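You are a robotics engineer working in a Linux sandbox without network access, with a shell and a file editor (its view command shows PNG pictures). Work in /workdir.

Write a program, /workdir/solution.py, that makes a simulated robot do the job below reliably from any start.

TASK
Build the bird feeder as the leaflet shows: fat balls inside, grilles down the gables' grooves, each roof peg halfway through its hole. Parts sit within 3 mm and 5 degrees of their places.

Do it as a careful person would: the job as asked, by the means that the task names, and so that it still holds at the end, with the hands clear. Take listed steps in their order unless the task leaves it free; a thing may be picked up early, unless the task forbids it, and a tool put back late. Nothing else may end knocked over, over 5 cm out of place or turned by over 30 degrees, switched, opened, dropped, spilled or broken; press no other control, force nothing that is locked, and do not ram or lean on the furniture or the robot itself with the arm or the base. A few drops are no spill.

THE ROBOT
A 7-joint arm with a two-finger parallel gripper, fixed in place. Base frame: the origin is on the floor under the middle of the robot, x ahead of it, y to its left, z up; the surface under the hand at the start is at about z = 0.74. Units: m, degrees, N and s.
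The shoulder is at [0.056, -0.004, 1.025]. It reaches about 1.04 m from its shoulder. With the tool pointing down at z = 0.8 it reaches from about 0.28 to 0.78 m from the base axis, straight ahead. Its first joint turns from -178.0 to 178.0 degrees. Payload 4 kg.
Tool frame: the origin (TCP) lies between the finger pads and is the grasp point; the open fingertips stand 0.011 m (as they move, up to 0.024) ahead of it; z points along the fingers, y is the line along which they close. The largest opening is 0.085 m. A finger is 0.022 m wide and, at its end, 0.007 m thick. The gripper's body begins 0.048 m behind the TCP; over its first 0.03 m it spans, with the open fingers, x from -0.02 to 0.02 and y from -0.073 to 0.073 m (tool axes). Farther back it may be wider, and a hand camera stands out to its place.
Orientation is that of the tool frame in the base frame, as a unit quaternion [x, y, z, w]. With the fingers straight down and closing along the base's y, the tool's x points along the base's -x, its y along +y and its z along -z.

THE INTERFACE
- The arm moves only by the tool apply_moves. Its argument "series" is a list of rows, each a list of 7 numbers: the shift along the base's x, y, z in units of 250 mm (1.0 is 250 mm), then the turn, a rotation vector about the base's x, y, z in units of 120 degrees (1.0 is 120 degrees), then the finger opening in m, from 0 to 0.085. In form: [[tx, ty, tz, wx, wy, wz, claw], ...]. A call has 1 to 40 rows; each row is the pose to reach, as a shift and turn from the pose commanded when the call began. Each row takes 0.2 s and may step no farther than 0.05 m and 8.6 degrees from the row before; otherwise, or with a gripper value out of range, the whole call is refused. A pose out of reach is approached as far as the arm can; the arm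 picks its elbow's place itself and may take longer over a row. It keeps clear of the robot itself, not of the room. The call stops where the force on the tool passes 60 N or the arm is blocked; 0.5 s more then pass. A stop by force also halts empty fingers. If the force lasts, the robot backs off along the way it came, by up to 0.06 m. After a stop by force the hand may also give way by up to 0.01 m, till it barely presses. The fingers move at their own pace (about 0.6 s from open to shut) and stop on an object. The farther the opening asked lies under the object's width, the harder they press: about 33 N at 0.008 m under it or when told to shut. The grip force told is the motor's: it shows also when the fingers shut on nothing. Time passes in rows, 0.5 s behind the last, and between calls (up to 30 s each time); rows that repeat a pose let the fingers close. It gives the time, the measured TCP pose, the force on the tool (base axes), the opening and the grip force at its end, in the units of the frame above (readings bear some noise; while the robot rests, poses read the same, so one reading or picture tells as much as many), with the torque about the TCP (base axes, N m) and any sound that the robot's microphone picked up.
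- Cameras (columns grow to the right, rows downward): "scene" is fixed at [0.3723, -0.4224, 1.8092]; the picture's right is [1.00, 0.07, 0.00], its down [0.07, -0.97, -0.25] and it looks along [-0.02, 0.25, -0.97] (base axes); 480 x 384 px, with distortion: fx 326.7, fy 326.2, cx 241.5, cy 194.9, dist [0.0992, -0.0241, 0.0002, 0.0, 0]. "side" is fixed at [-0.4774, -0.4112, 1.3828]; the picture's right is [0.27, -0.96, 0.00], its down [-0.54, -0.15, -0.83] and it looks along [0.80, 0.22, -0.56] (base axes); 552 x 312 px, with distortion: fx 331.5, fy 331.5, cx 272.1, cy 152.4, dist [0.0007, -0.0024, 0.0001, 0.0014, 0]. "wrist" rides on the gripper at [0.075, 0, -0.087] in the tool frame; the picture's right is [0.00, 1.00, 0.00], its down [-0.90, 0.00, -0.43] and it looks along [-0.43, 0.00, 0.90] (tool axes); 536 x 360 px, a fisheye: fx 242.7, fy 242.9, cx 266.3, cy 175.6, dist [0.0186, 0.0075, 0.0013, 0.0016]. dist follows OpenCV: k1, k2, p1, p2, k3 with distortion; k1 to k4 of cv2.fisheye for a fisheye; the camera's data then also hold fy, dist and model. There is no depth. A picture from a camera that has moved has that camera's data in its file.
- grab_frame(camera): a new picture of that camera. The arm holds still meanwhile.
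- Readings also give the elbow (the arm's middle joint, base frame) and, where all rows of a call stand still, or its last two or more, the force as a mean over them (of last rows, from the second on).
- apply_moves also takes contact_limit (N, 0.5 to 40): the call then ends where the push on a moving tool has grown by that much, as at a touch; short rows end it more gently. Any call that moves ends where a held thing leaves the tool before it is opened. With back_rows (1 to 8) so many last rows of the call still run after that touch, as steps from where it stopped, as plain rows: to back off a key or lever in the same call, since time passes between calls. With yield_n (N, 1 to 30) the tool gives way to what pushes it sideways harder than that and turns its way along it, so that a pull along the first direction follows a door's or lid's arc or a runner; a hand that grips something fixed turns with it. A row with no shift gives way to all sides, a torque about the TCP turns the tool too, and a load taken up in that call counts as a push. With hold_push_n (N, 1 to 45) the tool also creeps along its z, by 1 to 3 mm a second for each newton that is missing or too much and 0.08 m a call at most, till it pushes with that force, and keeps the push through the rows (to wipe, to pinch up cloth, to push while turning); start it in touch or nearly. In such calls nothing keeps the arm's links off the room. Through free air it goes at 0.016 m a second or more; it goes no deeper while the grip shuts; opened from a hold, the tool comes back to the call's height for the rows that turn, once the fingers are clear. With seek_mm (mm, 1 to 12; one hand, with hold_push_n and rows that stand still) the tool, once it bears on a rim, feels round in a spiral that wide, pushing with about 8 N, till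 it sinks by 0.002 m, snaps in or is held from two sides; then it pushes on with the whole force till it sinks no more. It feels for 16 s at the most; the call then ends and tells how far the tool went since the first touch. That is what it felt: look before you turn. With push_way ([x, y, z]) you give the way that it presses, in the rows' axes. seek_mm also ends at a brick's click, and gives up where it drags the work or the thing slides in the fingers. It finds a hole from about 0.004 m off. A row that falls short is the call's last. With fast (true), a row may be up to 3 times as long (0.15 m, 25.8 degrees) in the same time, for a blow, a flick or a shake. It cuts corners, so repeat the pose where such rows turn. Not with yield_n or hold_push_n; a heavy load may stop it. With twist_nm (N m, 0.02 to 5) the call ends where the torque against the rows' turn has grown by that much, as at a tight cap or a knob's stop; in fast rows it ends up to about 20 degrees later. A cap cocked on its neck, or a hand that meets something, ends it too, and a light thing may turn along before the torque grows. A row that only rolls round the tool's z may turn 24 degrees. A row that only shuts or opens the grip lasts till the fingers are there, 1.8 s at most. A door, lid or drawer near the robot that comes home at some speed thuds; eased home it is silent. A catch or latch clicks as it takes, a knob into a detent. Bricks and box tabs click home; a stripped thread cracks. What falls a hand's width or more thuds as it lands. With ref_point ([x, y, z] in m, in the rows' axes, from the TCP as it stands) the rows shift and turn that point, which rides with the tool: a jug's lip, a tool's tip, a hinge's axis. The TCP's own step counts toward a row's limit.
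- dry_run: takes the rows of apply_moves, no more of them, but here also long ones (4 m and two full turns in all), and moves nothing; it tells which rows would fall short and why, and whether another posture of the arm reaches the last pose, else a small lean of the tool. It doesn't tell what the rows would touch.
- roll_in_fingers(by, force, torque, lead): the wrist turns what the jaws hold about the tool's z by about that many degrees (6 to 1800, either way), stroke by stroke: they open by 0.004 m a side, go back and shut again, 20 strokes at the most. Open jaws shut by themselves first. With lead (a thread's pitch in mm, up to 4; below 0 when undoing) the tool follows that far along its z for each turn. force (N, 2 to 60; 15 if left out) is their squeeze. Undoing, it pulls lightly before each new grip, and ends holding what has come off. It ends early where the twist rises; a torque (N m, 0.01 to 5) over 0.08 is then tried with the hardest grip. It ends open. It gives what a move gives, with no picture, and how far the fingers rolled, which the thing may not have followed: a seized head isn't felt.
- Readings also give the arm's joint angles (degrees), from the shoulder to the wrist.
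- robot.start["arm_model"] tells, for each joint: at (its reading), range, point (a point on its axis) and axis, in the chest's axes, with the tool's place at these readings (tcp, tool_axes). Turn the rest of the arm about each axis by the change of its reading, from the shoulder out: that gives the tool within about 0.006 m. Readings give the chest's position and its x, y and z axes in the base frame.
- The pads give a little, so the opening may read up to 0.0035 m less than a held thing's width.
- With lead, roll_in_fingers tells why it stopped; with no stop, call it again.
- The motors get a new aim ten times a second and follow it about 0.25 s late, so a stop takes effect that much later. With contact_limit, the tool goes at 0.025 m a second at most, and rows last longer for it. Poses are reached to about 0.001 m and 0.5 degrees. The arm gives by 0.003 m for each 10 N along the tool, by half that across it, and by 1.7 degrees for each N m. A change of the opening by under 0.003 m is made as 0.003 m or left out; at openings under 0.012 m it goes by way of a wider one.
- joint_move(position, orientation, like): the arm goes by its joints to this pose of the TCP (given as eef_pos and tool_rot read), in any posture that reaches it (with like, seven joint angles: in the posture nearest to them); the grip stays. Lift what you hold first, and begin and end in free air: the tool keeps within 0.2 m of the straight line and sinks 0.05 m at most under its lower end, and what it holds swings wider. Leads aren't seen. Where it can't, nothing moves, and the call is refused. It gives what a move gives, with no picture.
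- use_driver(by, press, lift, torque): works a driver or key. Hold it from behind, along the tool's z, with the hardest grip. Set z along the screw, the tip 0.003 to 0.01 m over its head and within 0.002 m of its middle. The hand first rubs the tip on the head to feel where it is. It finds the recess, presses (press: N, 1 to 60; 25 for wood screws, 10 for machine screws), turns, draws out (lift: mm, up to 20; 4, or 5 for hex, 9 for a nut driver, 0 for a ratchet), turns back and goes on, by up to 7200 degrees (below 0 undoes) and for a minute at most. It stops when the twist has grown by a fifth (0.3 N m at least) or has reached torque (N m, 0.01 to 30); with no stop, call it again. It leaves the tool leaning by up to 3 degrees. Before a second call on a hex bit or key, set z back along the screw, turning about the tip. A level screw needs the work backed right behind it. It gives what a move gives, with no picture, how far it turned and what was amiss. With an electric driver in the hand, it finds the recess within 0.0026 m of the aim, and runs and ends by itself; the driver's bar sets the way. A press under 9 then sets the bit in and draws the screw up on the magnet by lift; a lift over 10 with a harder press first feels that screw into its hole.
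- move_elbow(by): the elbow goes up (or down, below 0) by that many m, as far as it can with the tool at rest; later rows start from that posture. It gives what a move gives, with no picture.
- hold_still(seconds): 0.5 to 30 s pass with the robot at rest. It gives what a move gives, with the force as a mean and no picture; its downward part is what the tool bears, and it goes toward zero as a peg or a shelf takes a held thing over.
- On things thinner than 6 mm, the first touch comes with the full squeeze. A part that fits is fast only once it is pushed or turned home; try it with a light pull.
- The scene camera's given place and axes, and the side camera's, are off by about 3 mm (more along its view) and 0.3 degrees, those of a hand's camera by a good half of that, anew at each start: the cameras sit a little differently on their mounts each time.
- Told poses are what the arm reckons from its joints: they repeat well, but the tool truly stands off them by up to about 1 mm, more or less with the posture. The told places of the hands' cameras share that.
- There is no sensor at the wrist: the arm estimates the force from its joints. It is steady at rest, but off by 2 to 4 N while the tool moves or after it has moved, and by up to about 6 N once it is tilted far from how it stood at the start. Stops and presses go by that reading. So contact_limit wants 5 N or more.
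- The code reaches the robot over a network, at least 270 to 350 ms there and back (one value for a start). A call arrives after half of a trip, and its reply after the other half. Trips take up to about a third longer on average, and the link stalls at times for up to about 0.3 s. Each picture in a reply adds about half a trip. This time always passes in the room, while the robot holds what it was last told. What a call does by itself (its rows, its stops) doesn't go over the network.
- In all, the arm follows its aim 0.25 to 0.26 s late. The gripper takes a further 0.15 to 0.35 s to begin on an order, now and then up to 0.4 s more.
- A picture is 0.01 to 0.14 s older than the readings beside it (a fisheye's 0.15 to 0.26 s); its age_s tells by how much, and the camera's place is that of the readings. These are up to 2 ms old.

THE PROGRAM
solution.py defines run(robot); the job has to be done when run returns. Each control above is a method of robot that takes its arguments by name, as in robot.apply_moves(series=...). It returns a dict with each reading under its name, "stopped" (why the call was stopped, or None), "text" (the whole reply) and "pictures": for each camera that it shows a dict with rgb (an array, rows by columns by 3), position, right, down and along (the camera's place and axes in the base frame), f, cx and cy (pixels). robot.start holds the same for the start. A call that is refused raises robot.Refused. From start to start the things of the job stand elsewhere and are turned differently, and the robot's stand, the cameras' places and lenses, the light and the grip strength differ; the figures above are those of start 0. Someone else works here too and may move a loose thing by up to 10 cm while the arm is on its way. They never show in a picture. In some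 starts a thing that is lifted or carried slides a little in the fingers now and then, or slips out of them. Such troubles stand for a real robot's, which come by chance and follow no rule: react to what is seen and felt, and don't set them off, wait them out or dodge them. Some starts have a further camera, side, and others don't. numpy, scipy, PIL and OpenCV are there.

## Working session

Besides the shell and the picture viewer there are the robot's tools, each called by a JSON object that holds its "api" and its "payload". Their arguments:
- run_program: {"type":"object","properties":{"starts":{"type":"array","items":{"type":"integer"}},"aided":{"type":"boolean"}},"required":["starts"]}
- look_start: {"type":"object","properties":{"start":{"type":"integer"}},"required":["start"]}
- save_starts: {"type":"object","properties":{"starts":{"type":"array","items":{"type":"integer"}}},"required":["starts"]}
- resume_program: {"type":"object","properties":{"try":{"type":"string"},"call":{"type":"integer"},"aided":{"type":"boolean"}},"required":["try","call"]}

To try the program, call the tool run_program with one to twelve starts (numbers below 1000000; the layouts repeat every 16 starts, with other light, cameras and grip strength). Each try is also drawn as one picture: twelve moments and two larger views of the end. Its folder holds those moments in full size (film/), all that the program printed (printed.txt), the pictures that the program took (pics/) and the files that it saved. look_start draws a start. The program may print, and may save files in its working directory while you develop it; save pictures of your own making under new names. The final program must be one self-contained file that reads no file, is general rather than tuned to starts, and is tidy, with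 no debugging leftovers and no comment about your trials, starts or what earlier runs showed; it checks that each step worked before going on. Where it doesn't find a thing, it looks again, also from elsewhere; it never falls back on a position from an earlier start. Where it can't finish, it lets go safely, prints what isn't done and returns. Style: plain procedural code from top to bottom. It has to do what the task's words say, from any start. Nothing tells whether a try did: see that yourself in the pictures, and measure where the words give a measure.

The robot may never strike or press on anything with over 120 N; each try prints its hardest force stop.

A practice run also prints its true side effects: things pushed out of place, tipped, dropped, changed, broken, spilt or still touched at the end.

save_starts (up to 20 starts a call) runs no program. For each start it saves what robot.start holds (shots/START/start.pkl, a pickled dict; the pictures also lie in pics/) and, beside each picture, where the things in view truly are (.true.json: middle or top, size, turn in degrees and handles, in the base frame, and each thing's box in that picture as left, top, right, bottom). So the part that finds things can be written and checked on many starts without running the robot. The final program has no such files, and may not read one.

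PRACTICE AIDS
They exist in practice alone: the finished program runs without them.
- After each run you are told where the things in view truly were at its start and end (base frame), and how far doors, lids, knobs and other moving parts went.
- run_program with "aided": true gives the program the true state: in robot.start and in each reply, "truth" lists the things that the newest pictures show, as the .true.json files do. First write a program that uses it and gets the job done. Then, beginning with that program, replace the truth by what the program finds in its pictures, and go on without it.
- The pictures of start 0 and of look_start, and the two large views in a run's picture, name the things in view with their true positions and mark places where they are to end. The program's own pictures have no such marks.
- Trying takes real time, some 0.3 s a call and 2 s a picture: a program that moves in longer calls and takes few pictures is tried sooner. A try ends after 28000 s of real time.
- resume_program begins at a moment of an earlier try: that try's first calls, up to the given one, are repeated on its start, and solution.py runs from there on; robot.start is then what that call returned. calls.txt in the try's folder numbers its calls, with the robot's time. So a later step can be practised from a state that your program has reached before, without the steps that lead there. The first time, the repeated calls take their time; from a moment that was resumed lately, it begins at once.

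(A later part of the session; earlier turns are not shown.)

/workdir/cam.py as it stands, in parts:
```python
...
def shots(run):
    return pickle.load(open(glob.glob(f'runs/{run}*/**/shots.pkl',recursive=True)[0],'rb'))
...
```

View /workdir/v/o.png

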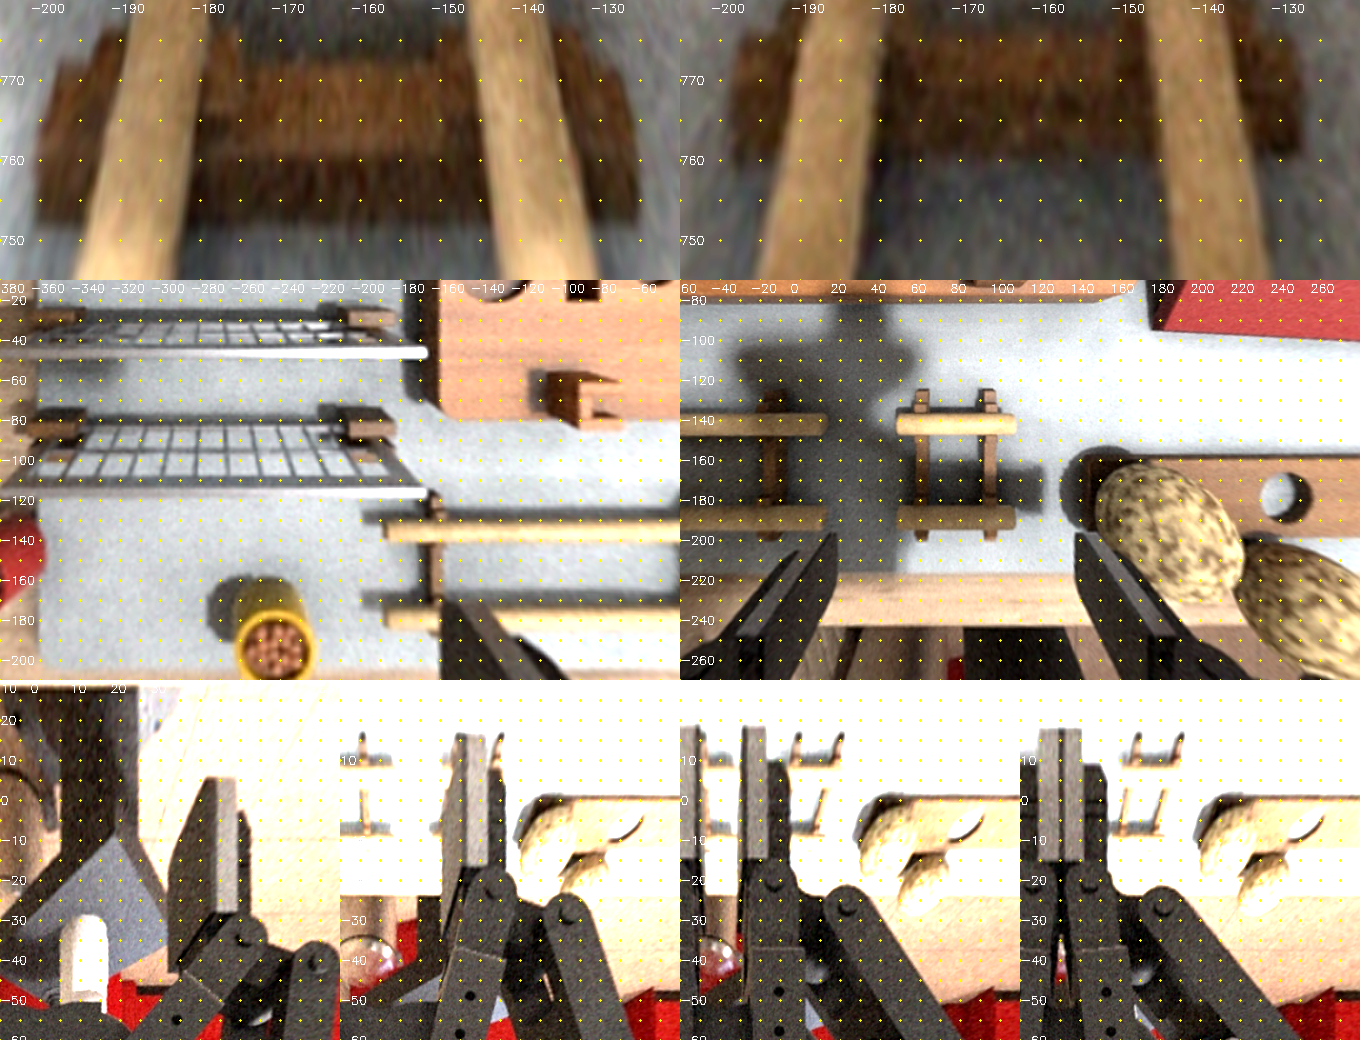

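```bash
cd /workdir; ls; ls runs; cat fitdev.py; cat xlib.py; cat cam.py; cat tr.py
```

```text
cam.py
fitdev.py
m1.py
m2.py
m3.py
m4.py
m5.py
pics
runs
shots
solution.py
start0
tr.py
v
vs.py
x1.py
x2.py
x3.py
x4.py
xlib.py
002_start1
003_start3
004_start4
006_start0
007_start0
import numpy as np,cv2,pickle,glob
from scipy.spatial.transform import Rotation as Rot
from cam import shots
np.set_printoptions(suppress=True,linewidth=200,precision=3)
def pose(t=(0,0,0),r=(0,0,0)):
    T=np.eye(4);T[:3,:3]=Rot.from_rotvec(r,degrees=True).as_matrix();T[:3,3]=t;return T
inv=np.linalg.inv
def app(T,P): return P@T[:3,:3].T+T[:3,3]
def view(s):
    p=s['pic'];T=np.eye(4)
    T[:3,:3]=Rot.from_matrix(np.c_[p['right'],p['down'],p['along']]).as_matrix();T[:3,3]=p['position']*1000
    L=np.eye(4);L[:3,:3]=s['F'];L[:3,3]=s['c']*1000
    g=cv2.GaussianBlur(p['rgb'].astype(np.float32),(0,0),0.7)
    return dict(T=inv(L)@T,p=p,name=s['name'],g=g,truth=s['truth'],L=L)
def proj(p,C,df=0):
    x,y,z=C[...,0],C[...,1],C[...,2];k=p['dist']
    r=np.hypot(x,y)+1e-12; t=np.arctan2(r,z); t2=t*t
    s=t*(1+t2*(k[0]+t2*(k[1]+t2*(k[2]+t2*k[3]))))/r*(1+df)
    return np.stack([p['f']*x*s+p['cx'],p['fy']*y*s+p['cy']],-1)
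def seg(a,b,n):
    a,b=np.array(a,float),np.array(b,float);t=(np.arange(n)+.5)/n*.8+.1
    return np.c_[a+t[:,None]*(b-a),np.tile((b-a)/np.linalg.norm(b-a),(n,1))]
def circ(c,r,n,u=(1,0,0),v=(0,1,0)):
    a=np.arange(n)[:,None]*2*np.pi/n;u=np.array(u);v=np.array(v)
    return np.c_[np.array(c)+r*(np.cos(a)*u+np.sin(a)*v),-np.sin(a)*u+np.cos(a)*v]
def poly(pts,n,closed=True):
    m=len(pts);return np.vstack([seg(pts[i],pts[(i+1)%m],n) for i in range(m if closed else m-1)])
def rect(x0,x1,y0,y1,z,n): return poly([(x0,y0,z),(x1,y0,z),(x1,y1,z),(x0,y1,z)],n)
def fingers(v):
    m=np.zeros((360,536),np.uint8)
    P=np.array([(150,205),(185,203),(192,250),(170,300),(200,320),(336,320),(366,300),(345,250),(350,203),(385,205),(420,255),(480,265),(536,330),(536,360),(0,360),(0,330),(55,265),(115,255)])
    cv2.fillPoly(m,[P],1)
    yy,xx=np.mgrid[:360,:536];m[np.hypot(xx-266,yy-176)>255]=1;m[:5]=1
    return m
MASK=fingers(None)
def measure(v,uv,n,R,sig):
    s=np.arange(-R-1,R+1.01,.5);t=np.c_[-n[:,1],n[:,0]]
    pr=0
    for k in (-2,-1,0,1,2):
        X=(uv[:,None]+s[None,:,None]*n[:,None]+k*t[:,None]).astype(np.float32)
        pr=pr+cv2.remap(v['g'],X[...,0],X[...,1],cv2.INTER_CUBIC)/5
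    d=pr[:,2:]-pr[:,:-2];s=s[1:-1]
    m=np.linalg.norm(d,axis=2)
    pk=(m[:,1:-1]>m[:,:-2])&(m[:,1:-1]>=m[:,2:])
    off=s[1:-1]+.25*(m[:,:-2]-m[:,2:])/np.minimum(m[:,:-2]-2*m[:,1:-1]+m[:,2:],-1e-6)
    st=m[:,1:-1]**2/(m[:,1:-1]**2+6**2)
    w=np.where(pk,st*np.sqrt(m[:,1:-1])*np.exp(-np.clip(off/sig,-9,9)**2/2),0)
    j=w.argmax(1);i=np.arange(len(j))
    return off[i,j]*pk[i,j],st[i,j]*pk[i,j]*np.exp(-np.clip(off[i,j]/sig,-9,9)**2/4)
def fit(model,x0,sd,views,sched=(5,4,3,2,1.5,1,1,.8,.8),show=None,vis=None):
    # model(x,i)-> (edges in the camera frame (N,6), df)
    x=np.array(x0,float);sd=np.array(sd,float);free=np.nonzero(sd>0)[0]
    for sig in sched:
        A=[];b=[];W=[];dbg=[]
        for i,v in enumerate(views):
            E,df=model(x,i);uv=proj(v['p'],E[:,:3],df);t=proj(v['p'],E[:,:3]+E[:,3:]*.1,df)-uv
            n=np.c_[t[:,1],-t[:,0]]/np.linalg.norm(t,axis=1)[:,None]
            ok=(uv[:,0]>0)&(uv[:,0]<535)&(uv[:,1]>0)&(uv[:,1]<359)
            ok[ok]=MASK[uv[ok,1].astype(int),uv[ok,0].astype(int)]==0
            if vis: ok&=vis(x,i)
            if not ok.any(): dbg.append((uv[ok],uv[ok],uv[ok,0]));continue
            o,w=measure(v,uv[ok],n[ok],np.ceil(2*sig+1),sig)
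            J=np.zeros((ok.sum(),len(free)))
            for c,k in enumerate(free):
                y=x.copy();y[k]+=1e-3;E2,d2=model(y,i);J[:,c]=((proj(v['p'],E2[ok,:3],d2)-uv[ok])*n[ok]).sum(1)/1e-3
            A.append(J);b.append(o);W.append(w);dbg.append((uv[ok],uv[ok]+o[:,None]*n[ok],w))
        A=np.vstack(A);b=np.concatenate(b);W=np.concatenate(W)
        H=(A.T*W)@A+np.diag(1/sd[free]**2)
        x[free]+=np.linalg.solve(H,(A.T*W)@b+(np.array(x0)-x)[free]/sd[free]**2)
    print('rms',np.sqrt((W*b*b).sum()/W.sum()).round(3),'support',W.mean().round(2),len(W))
    if show is not None:
        ims=[]
        for i in show:
            im=cv2.resize(np.clip(views[i]['p']['rgb'][...,::-1]*1.5,0,255).astype(np.uint8),None,fx=2,fy=2,interpolation=cv2.INTER_CUBIC)
            for u,w in zip(dbg[i][0],dbg[i][2]): cv2.circle(im,tuple(np.round((u*2+.5)*8).astype(int)),8,(0,255,255) if w>.3 else (255,0,255),-1,cv2.LINE_AA,3)
            ims.append(im)
        cv2.imwrite('v/o.png',np.vstack([np.hstack(ims[k:k+2]) for k in range(0,len(ims),2)]))
    return x
def tocam(T,E): return np.c_[app(T,E[:,:3]),E[:,3:]@T[:3,:3].T]
def ortho(v,fix,o,ax,ay,xr,yr,res,grid=10,gain=1.0):
    u,w=np.meshgrid(np.arange(xr[0],xr[1],res),np.arange(yr[1],yr[0],-res))
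    X=np.array(o)+u[...,None]*np.array(ax)+w[...,None]*np.array(ay)
    uv=proj(v['p'],app(inv(v['T']@fix),X)).astype(np.float32)
    im=np.clip(cv2.remap(v['p']['rgb'],uv[...,0],uv[...,1],cv2.INTER_CUBIC)[...,::-1]*float(gain),0,255).astype(np.uint8).copy()
    for g in range(int(np.ceil(xr[0]/grid))*grid,int(xr[1]),grid):
        for h in range(int(np.ceil(yr[0]/grid))*grid,int(yr[1]),grid):
            cv2.circle(im,(int(round((g-xr[0])/res)),int(round((yr[1]-h)/res))),1,(0,255,255),-1)
        if g%(2*grid)==0: cv2.putText(im,str(g),(int((g-xr[0])/res)-10,12),0,0.4,(255,255,255),1)
    for h in range(int(np.ceil(yr[0]/grid))*grid,int(yr[1]),grid):
        if h%(2*grid)==0: cv2.putText(im,str(h),(0,int((yr[1]-h)/res)+4),0,0.4,(255,255,255),1)
    return im
import numpy as np, cv2, pickle
from scipy.spatial.transform import Rotation as Rot
class S: pass
def init(robot):
    S.robot=robot; S.r=robot.start
    S.p=np.array(S.r['eef_pos']); S.R=Rot.from_quat(S.r['tool_rot']); S.claw=0.085
    S.shots=[]
def set_frame(T):
    f=[t for t in T if t['name']=='feeder floor']
    if f: c,yaw=np.array(f[0]['centre'][:2]),f[0]['yaw']
    else:
        p=[t for t in T if t['name']=='long perch']
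        yaw=p[0]['yaw'];a=np.radians(yaw);R=np.array([[np.cos(a),np.sin(a)],[-np.sin(a),np.cos(a)]])
        c=np.mean([t['centre'][:2] for t in p],0)-R.T@[-.085,-.1625]
    S.c=np.array([c[0],c[1],0]); S.F=Rot.from_euler('z',yaw,degrees=True)
def W(p): return S.c+S.F.apply(p)
def Lc(p): return S.F.inv().apply(np.array(p)-S.c)
def ori(head,tilt=0,roll=0):
    # head: local direction (deg) in which the camera looks (tool -x); tilt: fingers swing toward head
    return S.F*Rot.from_euler('z',head,degrees=True)*Rot.from_euler('y',180-tilt,degrees=True)*Rot.from_euler('z',roll,degrees=True)
def go(p,R=None,claw=None,step=0.045,hold=0,**kw):
    p=W(p); R=S.R if R is None else R
    if claw is not None: S.claw=claw
    d=p-S.p; w=(R*S.R.inv()).as_rotvec(degrees=True)
    n=int(max(1,np.ceil(np.linalg.norm(d)/step),np.ceil(np.linalg.norm(w)/8)))
    rows=[[*(d*k/n/0.25),*(w*k/n/120),S.claw] for k in range(1,n+1)]
    rows+= [rows[-1]]*hold
    r=S.robot.apply_moves(series=[[float(x) for x in a] for a in rows],**kw); S.r=r
    S.p=p;S.R=R
    e=np.array(r['eef_pos'])-p
    if r['stopped'] or np.linalg.norm(e)>0.003:
        print('STOP',r['text'])
        S.p=np.array(r['eef_pos']); S.R=Rot.from_quat(r['tool_rot'])
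    print('at',(Lc(r['eef_pos'])*1000).round(1),'err',(e*1000).round(1),'F',r['ft_force'],'w',r['width'],'q',r['joint angles'],'elbow',(Lc(r['elbow'])*1000).round(),list(r.get('pictures',{})))
    return r
def snap(name,cam='wrist'):
    r=S.robot.grab_frame(camera=cam)
    p=r['pictures'][cam]
    S.shots.append(dict(name=name,pic=p,eef=r.get('eef_pos'),rot=r.get('tool_rot'),truth=r.get('truth'),c=S.c,F=S.F.as_matrix()))
    pickle.dump(S.shots,open('shots.pkl','wb'))
    return p
np.set_printoptions(suppress=True,linewidth=200)
def turn(p,h0,h1,tilt=0):
    go(p,ori(h1,tilt))
def home(p,head=270):
    P=W(p); az=np.degrees(np.arctan2(P[1],P[0]-0.06))
    R=ori(head); hb=head+S.F.as_euler('zyx',degrees=True)[0]
    like=[az,25,0,85,0,70,(hb-az)%360-180]
    r=S.robot.joint_move(position=P.tolist(),orientation=R.as_quat().tolist(),like=[float(x) for x in like]); S.r=r
    S.p=P;S.R=R; print(like,r['text'])
import numpy as np,cv2,pickle,glob
def project(p,X):
    d=np.asarray(X,float)-p['position']
    x,y,z=d@p['right'],d@p['down'],d@p['along']
    k=p['dist']
    if p['model']=='fisheye':
        r=np.hypot(x,y)+1e-12; t=np.arctan2(r,z); t2=t*t
        s=t*(1+t2*(k[0]+t2*(k[1]+t2*(k[2]+t2*k[3]))))/r
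        u,v=x*s,y*s
    else:
        x,y=x/z,y/z; r2=x*x+y*y; s=1+r2*(k[0]+r2*(k[1]+r2*k[4]))
        u=x*s+2*k[2]*x*y+k[3]*(r2+2*x*x); v=y*s+k[2]*(r2+2*y*y)+2*k[3]*x*y
    return np.stack([p['f']*u+p['cx'],p['fy']*v+p['cy']],-1)
def warp(p,X):
    uv=project(p,X).astype(np.float32)
    return cv2.remap(p['rgb'],uv[...,0],uv[...,1],cv2.INTER_CUBIC)
def shots(run):
    return pickle.load(open(glob.glob(f'runs/{run}*/**/shots.pkl',recursive=True)[0],'rb'))
def ortho(s,o,ax,ay,xr,yr,res,grid=10,gain=1.0):
    # o,ax,ay in the local frame; ranges in mm
    u,v=np.meshgrid(np.arange(xr[0],xr[1],res),np.arange(yr[1],yr[0],-res))
    X=(np.array(o)+u[...,None]*np.array(ax)+v[...,None]*np.array(ay))/1000
    im=warp(s['pic'],X@s['F'].T+s['c'])[...,::-1]
    im=np.clip(im*float(gain),0,255).astype(np.uint8).copy()
    if grid:
        for g in range(int(np.ceil(xr[0]/grid))*grid,int(xr[1]),grid):
            for h in range(int(np.ceil(yr[0]/grid))*grid,int(yr[1]),grid):
                cv2.circle(im,(int(round((g-xr[0])/res)),int(round((yr[1]-h)/res))),1,(0,255,255),-1)
            if g%(2*grid)==0: cv2.putText(im,str(g),(int((g-xr[0])/res)-10,12),0,0.4,(255,255,255),1)
        for h in range(int(np.ceil(yr[0]/grid))*grid,int(yr[1]),grid):
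            if h%(2*grid)==0: cv2.putText(im,str(h),(0,int((yr[1]-h)/res)+4),0,0.4,(255,255,255),1)
    return im
import json,numpy as np,glob,pickle,sys
def truth(i):
    out={}
    for c in ['scene','side','wrist']:
        try: T=json.load(open(f'shots/{i}/pics/000_{c}.true.json'))['things']
        except FileNotFoundError: continue
        for t in T: out[(t['name'],tuple(t['centre']))]=t
    return list(out.values())
def frame(T):
    f=[t for t in T if t['name']=='feeder floor']
    if f: return np.array(f[0]['centre'][:2]),f[0]['yaw'],'F'
    p=[t for t in T if t['name']=='long perch']
    yaw=p[0]['yaw'];a=np.radians(yaw);R=np.array([[np.cos(a),np.sin(a)],[-np.sin(a),np.cos(a)]])
    return np.mean([t['centre'][:2] for t in p],0)-R.T@[-.085,-.1625],yaw,'P'
if __name__=='__main__':
  for i in map(int,sys.argv[1:]):
    T=truth(i)
    c,yaw,w=frame(T)
    a=np.radians(yaw);R=np.array([[np.cos(a),np.sin(a)],[-np.sin(a),np.cos(a)]])
    s=pickle.load(open(f'shots/{i}/start.pkl','rb'))
    L=lambda p:(R@(np.array(p[:2])-c)*1000).round().astype(int).tolist()
    print(i,w,c.round(3),yaw,'base',L([0,0]),'tcp',L(s['eef_pos']),s['joint angles'])
    print('   ',' | '.join(f"{t['name'].split()[-1] if 'cup' not in t['name'] else t['name'][:3]} {L(t['centre'])} {t['centre'][2]*1000:.0f} {(t['yaw']-yaw+180)%360-180:.0f}" for t in sorted(T,key=lambda t:(t['name'],L(t['centre']))) if t['name'] not in('feeder floor','joinery board')).replace(', ',','))
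```

View /workdir/start0/pics/000_scene.png

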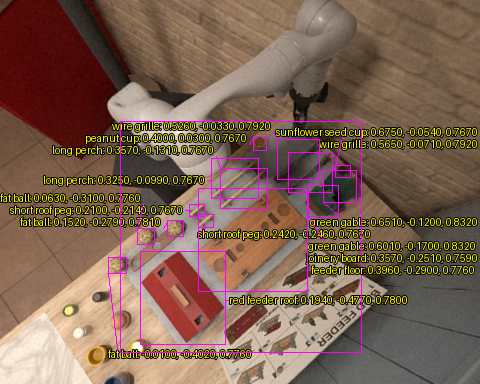

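```bash
cd /workdir; python tr.py $(seq 0 15) | cut -c1-620; cat vs.py; python - <<'E'
from cam import shots
for r in ['003','004','006']:
    print(r,[s['name'] for s in shots(r)])
E
```

```text
0 F [ 0.396 -0.29 ] -135.0 base [75, -485] tcp [-289, -157] [-41.6, 47.9, -88.6, 91.2, 48.1, 88.0, 131.9]
    ball [165,-180] 781 0 | ball [250,-221] 776 -90 | ball [366,-208] 776 -148 | gable [-301,60] 832 0 | gable [-230,60] 832 -180 | perch [-85,-185] 767 0 | perch [-85,-140] 767 0 | pea [-229,-223] 767 136 | roof [275,-11] 780 90 | peg [78,-185] 767 0 | peg [78,-140] 767 0 | sun [-364,30] 767 54 | grille [-274,-90] 792 0 | grille [-274,-35] 792 0
1 P [ 0.396 -0.29 ] -135.0 base [75, -485] tcp [245, -58] [-73.7, 18.4, 0.6, 84.1, -0.2, 77.5, -105.7]
    egg [455,-75] 772 0 | ball [165,-180] 781 0 | ball [245,-180] 781 0 | ball [365,-195] 776 -33 | gable [-301,60] 832 0 | gable [-230,60] 832 -180 | perch [-85,-185] 767 0 | perch [-85,-140] 767 0 | pea [-282,-198] 767 -89 | roof [275,-10] 780 90 | peg [78,-185] 767 0 | peg [78,-140] 767 0 | pot [455,20] 766 0 | sun [-354,-179] 767 -156 | grille [-275,-35] 792 0 | grille [-274,-90] 792 0
2 F [0.535 0.125] -90.0 base [125, -535] tcp [-79, -107] [5.3, 18.6, -32.8, 85.0, 10.0, 79.3, 141.4]
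    ball [165,-180] 781 0 | ball [245,-180] 781 0 | ball [420,-175] 764 127 | gable [-300,60] 832 0 | gable [-230,60] 832 -180 | perch [-85,-185] 767 0 | perch [-85,-140] 767 0 | pea [-283,-169] 767 -119 | roof [299,4] 780 -103 | peg [78,-185] 767 0 | peg [78,-140] 767 0 | sun [-109,-241] 761 -73 | grille [-274,-90] 792 0 | grille [-274,-35] 792 0
3 F [ 0.502 -0.184] -135.0 base [225, -485] tcp [189, 36] [-34.6, 24.3, 17.9, 78.6, -7.4, 78.3, -127.5]
    leaflet [94,245] 873 1 | ball [165,-180] 781 0 | ball [245,-180] 781 0 | ball [418,-176] 764 81 | gable [-301,60] 832 0 | gable [-230,60] 832 -180 | perch [-85,-185] 767 0 | perch [-85,-140] 767 0 | pea [-124,-238] 762 72 | roof [274,-10] 780 90 | peg [78,-185] 767 0 | peg [78,-140] 767 0 | sun [-292,-135] 767 -56 | grille [-274,-91] 792 0 | grille [-274,-35] 792 0
4 F [ 0.538 -0.29 ] -135.0 base [175, -585] tcp [-137, -248] [125.4, -42.2, 78.2, 84.5, 42.2, 102.0, 139.6]
    ball [165,-181] 781 0 | ball [235,-221] 776 -101 | ball [421,-149] 764 28 | gable [-300,59] 832 0 | gable [-229,59] 832 -180 | perch [-85,-185] 767 0 | perch [-85,-140] 767 0 | pea [-243,-192] 767 114 | roof [298,-30] 780 177 | peg [78,-186] 767 0 | peg [78,-141] 767 0 | sun [-386,-158] 761 -178 | grille [-274,-90] 792 0 | grille [-274,-36] 792 0
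5 F [0.435 0.075] -90.0 base [75, -435] tcp [155, 18] [6.7, 12.8, 23.4, 89.6, -5.1, 78.5, -162.8]
    leaflet [112,234] 873 -1 | ball [165,-180] 781 0 | ball [358,-217] 776 119 | ball [394,-45] 764 98 | gable [-300,60] 832 0 | gable [-230,60] 832 -180 | perch [-85,-185] 767 0 | perch [-85,-140] 767 0 | pea [-223,-258] 760 -168 | roof [275,-10] 780 90 | peg [78,-185] 767 0 | peg [78,-140] 767 0 | sun [-380,-170] 763 -137 | grille [-274,-90] 792 0 | grille [-274,-35] 792 0
6 P [ 0.431 -0.255] -135.0 base [125, -485] tcp [-261, -235] [-30.1, 24.6, -65.0, 88.5, 22.5, 81.2, 143.7]
    ball [165,-181] 781 0 | ball [245,-180] 781 0 | ball [445,-241] 764 -29 | gable [-300,60] 832 0 | gable [-230,59] 832 -180 | perch [-85,-185] 767 0 | perch [-85,-140] 767 0 | pea [-234,-138] 767 67 | roof [275,-10] 780 90 | peg [78,-185] 767 0 | peg [78,-140] 767 0 | sun [-387,15] 761 43 | grille [-274,-91] 792 0 | grille [-274,-36] 792 0
7 F [ 0.396 -0.361] -135.0 base [25, -535] tcp [154, -94] [-67.3, 16.9, 1.7, 80.8, -0.5, 82.3, -111.0]
    ball [245,-180] 781 0 | ball [325,-180] 781 0 | ball [400,-227] 764 -112 | gable [-301,60] 832 0 | gable [-231,59] 832 -180 | perch [-85,-185] 767 0 | perch [-85,-140] 767 0 | pea [-58,-240] 761 -52 | roof [275,-11] 780 90 | peg [78,-185] 767 0 | peg [78,-140] 767 0 | sun [-297,-216] 767 93 | grille [-274,-91] 792 0 | grille [-274,-35] 792 0
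8 P [ 0.573 -0.255] -135.0 base [225, -585] tcp [-223, -481] [25.7, 13.9, -13.8, 80.1, 3.3, 86.3, 140.6]
    ball [165,-180] 781 0 | ball [245,-180] 781 0 | ball [365,-164] 776 176 | gable [-300,60] 832 0 | gable [-230,60] 832 -180 | perch [-85,-185] 767 0 | perch [-85,-140] 767 0 | pea [-154,-240] 761 162 | roof [275,-10] 780 90 | peg [78,-185] 767 0 | peg [78,-140] 767 0 | sun [-380,33] 763 -89 | grille [-275,-90] 792 0 | grille [-275,-35] 792 0
9 F [0.535 0.075] -90.0 base [75, -535] tcp [223, -13] [7.3, 28.6, 41.0, 79.3, -18.4, 79.1, -146.2]
    leaflet [67,229] 873 0 | ball [165,-180] 781 0 | ball [234,-225] 776 -169 | ball [408,-233] 764 -147 | gable [-300,60] 832 0 | gable [-230,60] 832 -180 | perch [-85,-185] 767 0 | perch [-85,-140] 767 0 | pea [-49,-239] 761 -99 | roof [312,-53] 780 85 | peg [78,-185] 767 0 | peg [78,-140] 767 0 | sun [-366,-235] 763 -1 | grille [-274,-90] 792 0 | grille [-274,-35] 792 0
10 F [0.485 0.075] -90.0 base [75, -485] tcp [215, 33] [9.2, 27.7, 42.6, 80.3, -18.6, 79.2, -146.4]
    leaflet [32,252] 873 -1 | ball [165,-180] 781 0 | ball [245,-180] 781 0 | ball [450,-243] 764 -14 | gable [-300,60] 832 0 | gable [-230,60] 832 -180 | perch [-85,-185] 767 0 | perch [-85,-140] 767 0 | pea [-80,-250] 755 -104 | roof [275,-10] 780 90 | peg [78,-185] 767 0 | peg [78,-140] 767 0 | sun [-354,-188] 767 -176 | grille [-274,-90] 792 0 | grille [-274,-35] 792 0
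11 F [0.435 0.125] -90.0 base [125, -435] tcp [-49, -10] [2.4, 15.2, -30.7, 83.4, 7.8, 83.5, 147.0]
    ball [165,-180] 781 0 | ball [245,-180] 781 0 | ball [376,-242] 764 55 | gable [-300,60] 832 0 | gable [-230,60] 832 -180 | perch [-85,-185] 767 0 | perch [-85,-140] 767 0 | pea [-350,18] 767 69 | roof [275,-10] 780 90 | peg [78,-185] 767 0 | peg [78,-140] 767 0 | sun [-312,-236] 762 -29 | grille [-274,-90] 792 0 | grille [-274,-35] 792 0
12 F [ 0.432 -0.325] -135.0 base [76, -535] tcp [-292, -208] [-40.6, 47.4, -90.3, 87.8, 47.5, 91.6, 132.0]
    ball [166,-180] 781 0 | ball [245,-180] 781 0 | ball [326,-180] 781 0 | gable [-299,60] 832 0 | gable [-229,59] 832 -180 | perch [-85,-185] 767 0 | perch [-84,-141] 767 0 | pea [-308,-235] 763 173 | roof [276,-10] 780 90 | peg [78,-141] 767 0 | peg [79,-185] 767 0 | sun [-343,-142] 767 -20 | grille [-273,-91] 792 0 | grille [-273,-35] 792 0
13 F [ 0.467 -0.29 ] -135.0 base [125, -535] tcp [199, -30] [-56.1, 25.2, 4.7, 83.4, -2.0, 71.5, -119.0]
    leaflet [129,238] 873 -3 | ball [162,-110] 776 -10 | ball [245,-180] 781 0 | ball [365,-221] 776 -121 | gable [-300,59] 832 0 | gable [-230,60] 832 -180 | perch [-85,-185] 767 0 | perch [-85,-140] 767 0 | pea [-360,19] 767 149 | roof [275,-11] 780 90 | peg [78,-185] 767 0 | peg [78,-140] 767 0 | sun [-347,-211] 767 -94 | grille [-274,-90] 792 0 | grille [-274,-35] 792 0
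14 P [ 0.502 -0.255] -135.0 base [175, -535] tcp [287, -89] [-65.8, 17.8, 0.4, 87.4, -0.1, 74.8, -113.9]
    egg [455,-76] 772 0 | ball [165,-180] 781 0 | ball [245,-180] 781 0 | ball [324,-180] 781 0 | gable [-301,60] 832 0 | gable [-231,60] 832 -180 | perch [-85,-185] 767 0 | perch [-85,-140] 767 0 | pea [-133,-237] 762 -25 | shaker [455,-165] 769 0 | roof [275,-10] 780 90 | peg [78,-185] 767 0 | peg [78,-140] 767 0 | sun [-275,-192] 767 -173 | grille [-275,-90] 792 0 | grille [-275,-35] 792 0
15 P [ 0.431 -0.255] -135.0 base [125, -485] tcp [-259, -231] [-31.3, 24.4, -66.4, 85.8, 22.4, 84.3, 144.6]
    ball [165,-181] 781 0 | ball [245,-180] 781 0 | ball [340,-220] 776 -114 | gable [-300,60] 832 0 | gable [-230,59] 832 -180 | perch [-85,-185] 767 0 | perch [-85,-140] 767 0 | pea [-346,94] 767 22 | roof [275,-10] 780 90 | peg [78,-185] 767 0 | peg [78,-140] 767 0 | sun [-365,20] 767 111 | grille [-274,-91] 792 0 | grille [-274,-36] 792 0
import pickle,cv2,sys,numpy as np
run=sys.argv[1]; sc=float(sys.argv[2]); cols=int(sys.argv[3]); names=sys.argv[4:]
import glob
sh=pickle.load(open(glob.glob(f'runs/{run}*/**/shots.pkl',recursive=True)[0],'rb'))
print([s['name'] for s in sh])
ims=[]
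for n in names:
    s=sh[int(n)] if n.isdigit() else [s for s in sh if s['name']==n][0]
    im=cv2.resize(s['pic']['rgb'][...,::-1],None,fx=sc,fy=sc,interpolation=cv2.INTER_CUBIC).copy()
    cv2.putText(im,s['name'],(5,20),0,0.6,(0,255,255),2); ims.append(im)
while len(ims)%cols: ims.append(ims[0]*0)
cv2.imwrite('v/o.png',np.vstack([np.hstack(ims[k:k+cols]) for k in range(0,len(ims),cols)]))
003 ['over', 'leafhi-0.02', 'leafhi0.09', 'leafhi0.2', 'leaflo0.2', 'leaflo0.09', 'leaflo-0.02', 'floor', 'floor2', 'floor3', 'floor4', 'gable', 'gable2', 'gable3', 'gable4', 'grille', 'grille2', 'perch', 'peg', 'roof', 'roof2']
004 ['over', 'f270', 'f270_-0.09', 'f270_0.09', 'f180', 'f180_-0.09', 'f180_0.09', 'f270', 'f270_-0.09', 'f270_0.09', 'f360', 'f360_-0.09', 'f360_0.09', 'w0.06', 'w0.04', 'w0.02', 'w0.01', 'w0.0', 'g270', 'g270a', 'g270b', 'gr270', 'gr180', 'g180', 'g180b', 'g180c', 'p180', 'k180', 'k270', 'r270', 'r360', 'handx', 'handshut', 'handy', 'hand-x']
006 ['over', 'cal270_0', 'cal270_-25', 'cal360_0', 'cal270_0', 'cal180_0', 'cal180_25', 'cal180_-25', 'gpre', 'ggrip', 'glift', 'ghover', 'gin', 'gdone', 'gpre', 'ggrip', 'glift', 'ghover', 'gin', 'gdone', 'rpre', 'rgrip', 'rlift', 'rhover', 'rin', 'rdone', 'rpre', 'rgrip', 'rlift', 'rhover', 'rin', 'rdone', 'ppre', 'pgrip', 'plift', 'phover', 'pin', 'pdone', 'ppre', 'pgrip', 'plift', 'phover', 'pin', 'pdone']
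```

```bash
cd /workdir; python vs.py 006 1.0 3 over cal270_0 cal180_0 gpre ggrip ghover gin rpre rgrip rhover ppre phover >/dev/null; cp v/o.png v/a.png;  python vs.py 003 1.0 3 over leaflo0.2 leaflo0.09 leaflo-0.02 floor gable grille perch peg roof roof2 floor3 >/dev/null; cp v/o.png v/b.png
```

```text
(no output)
```

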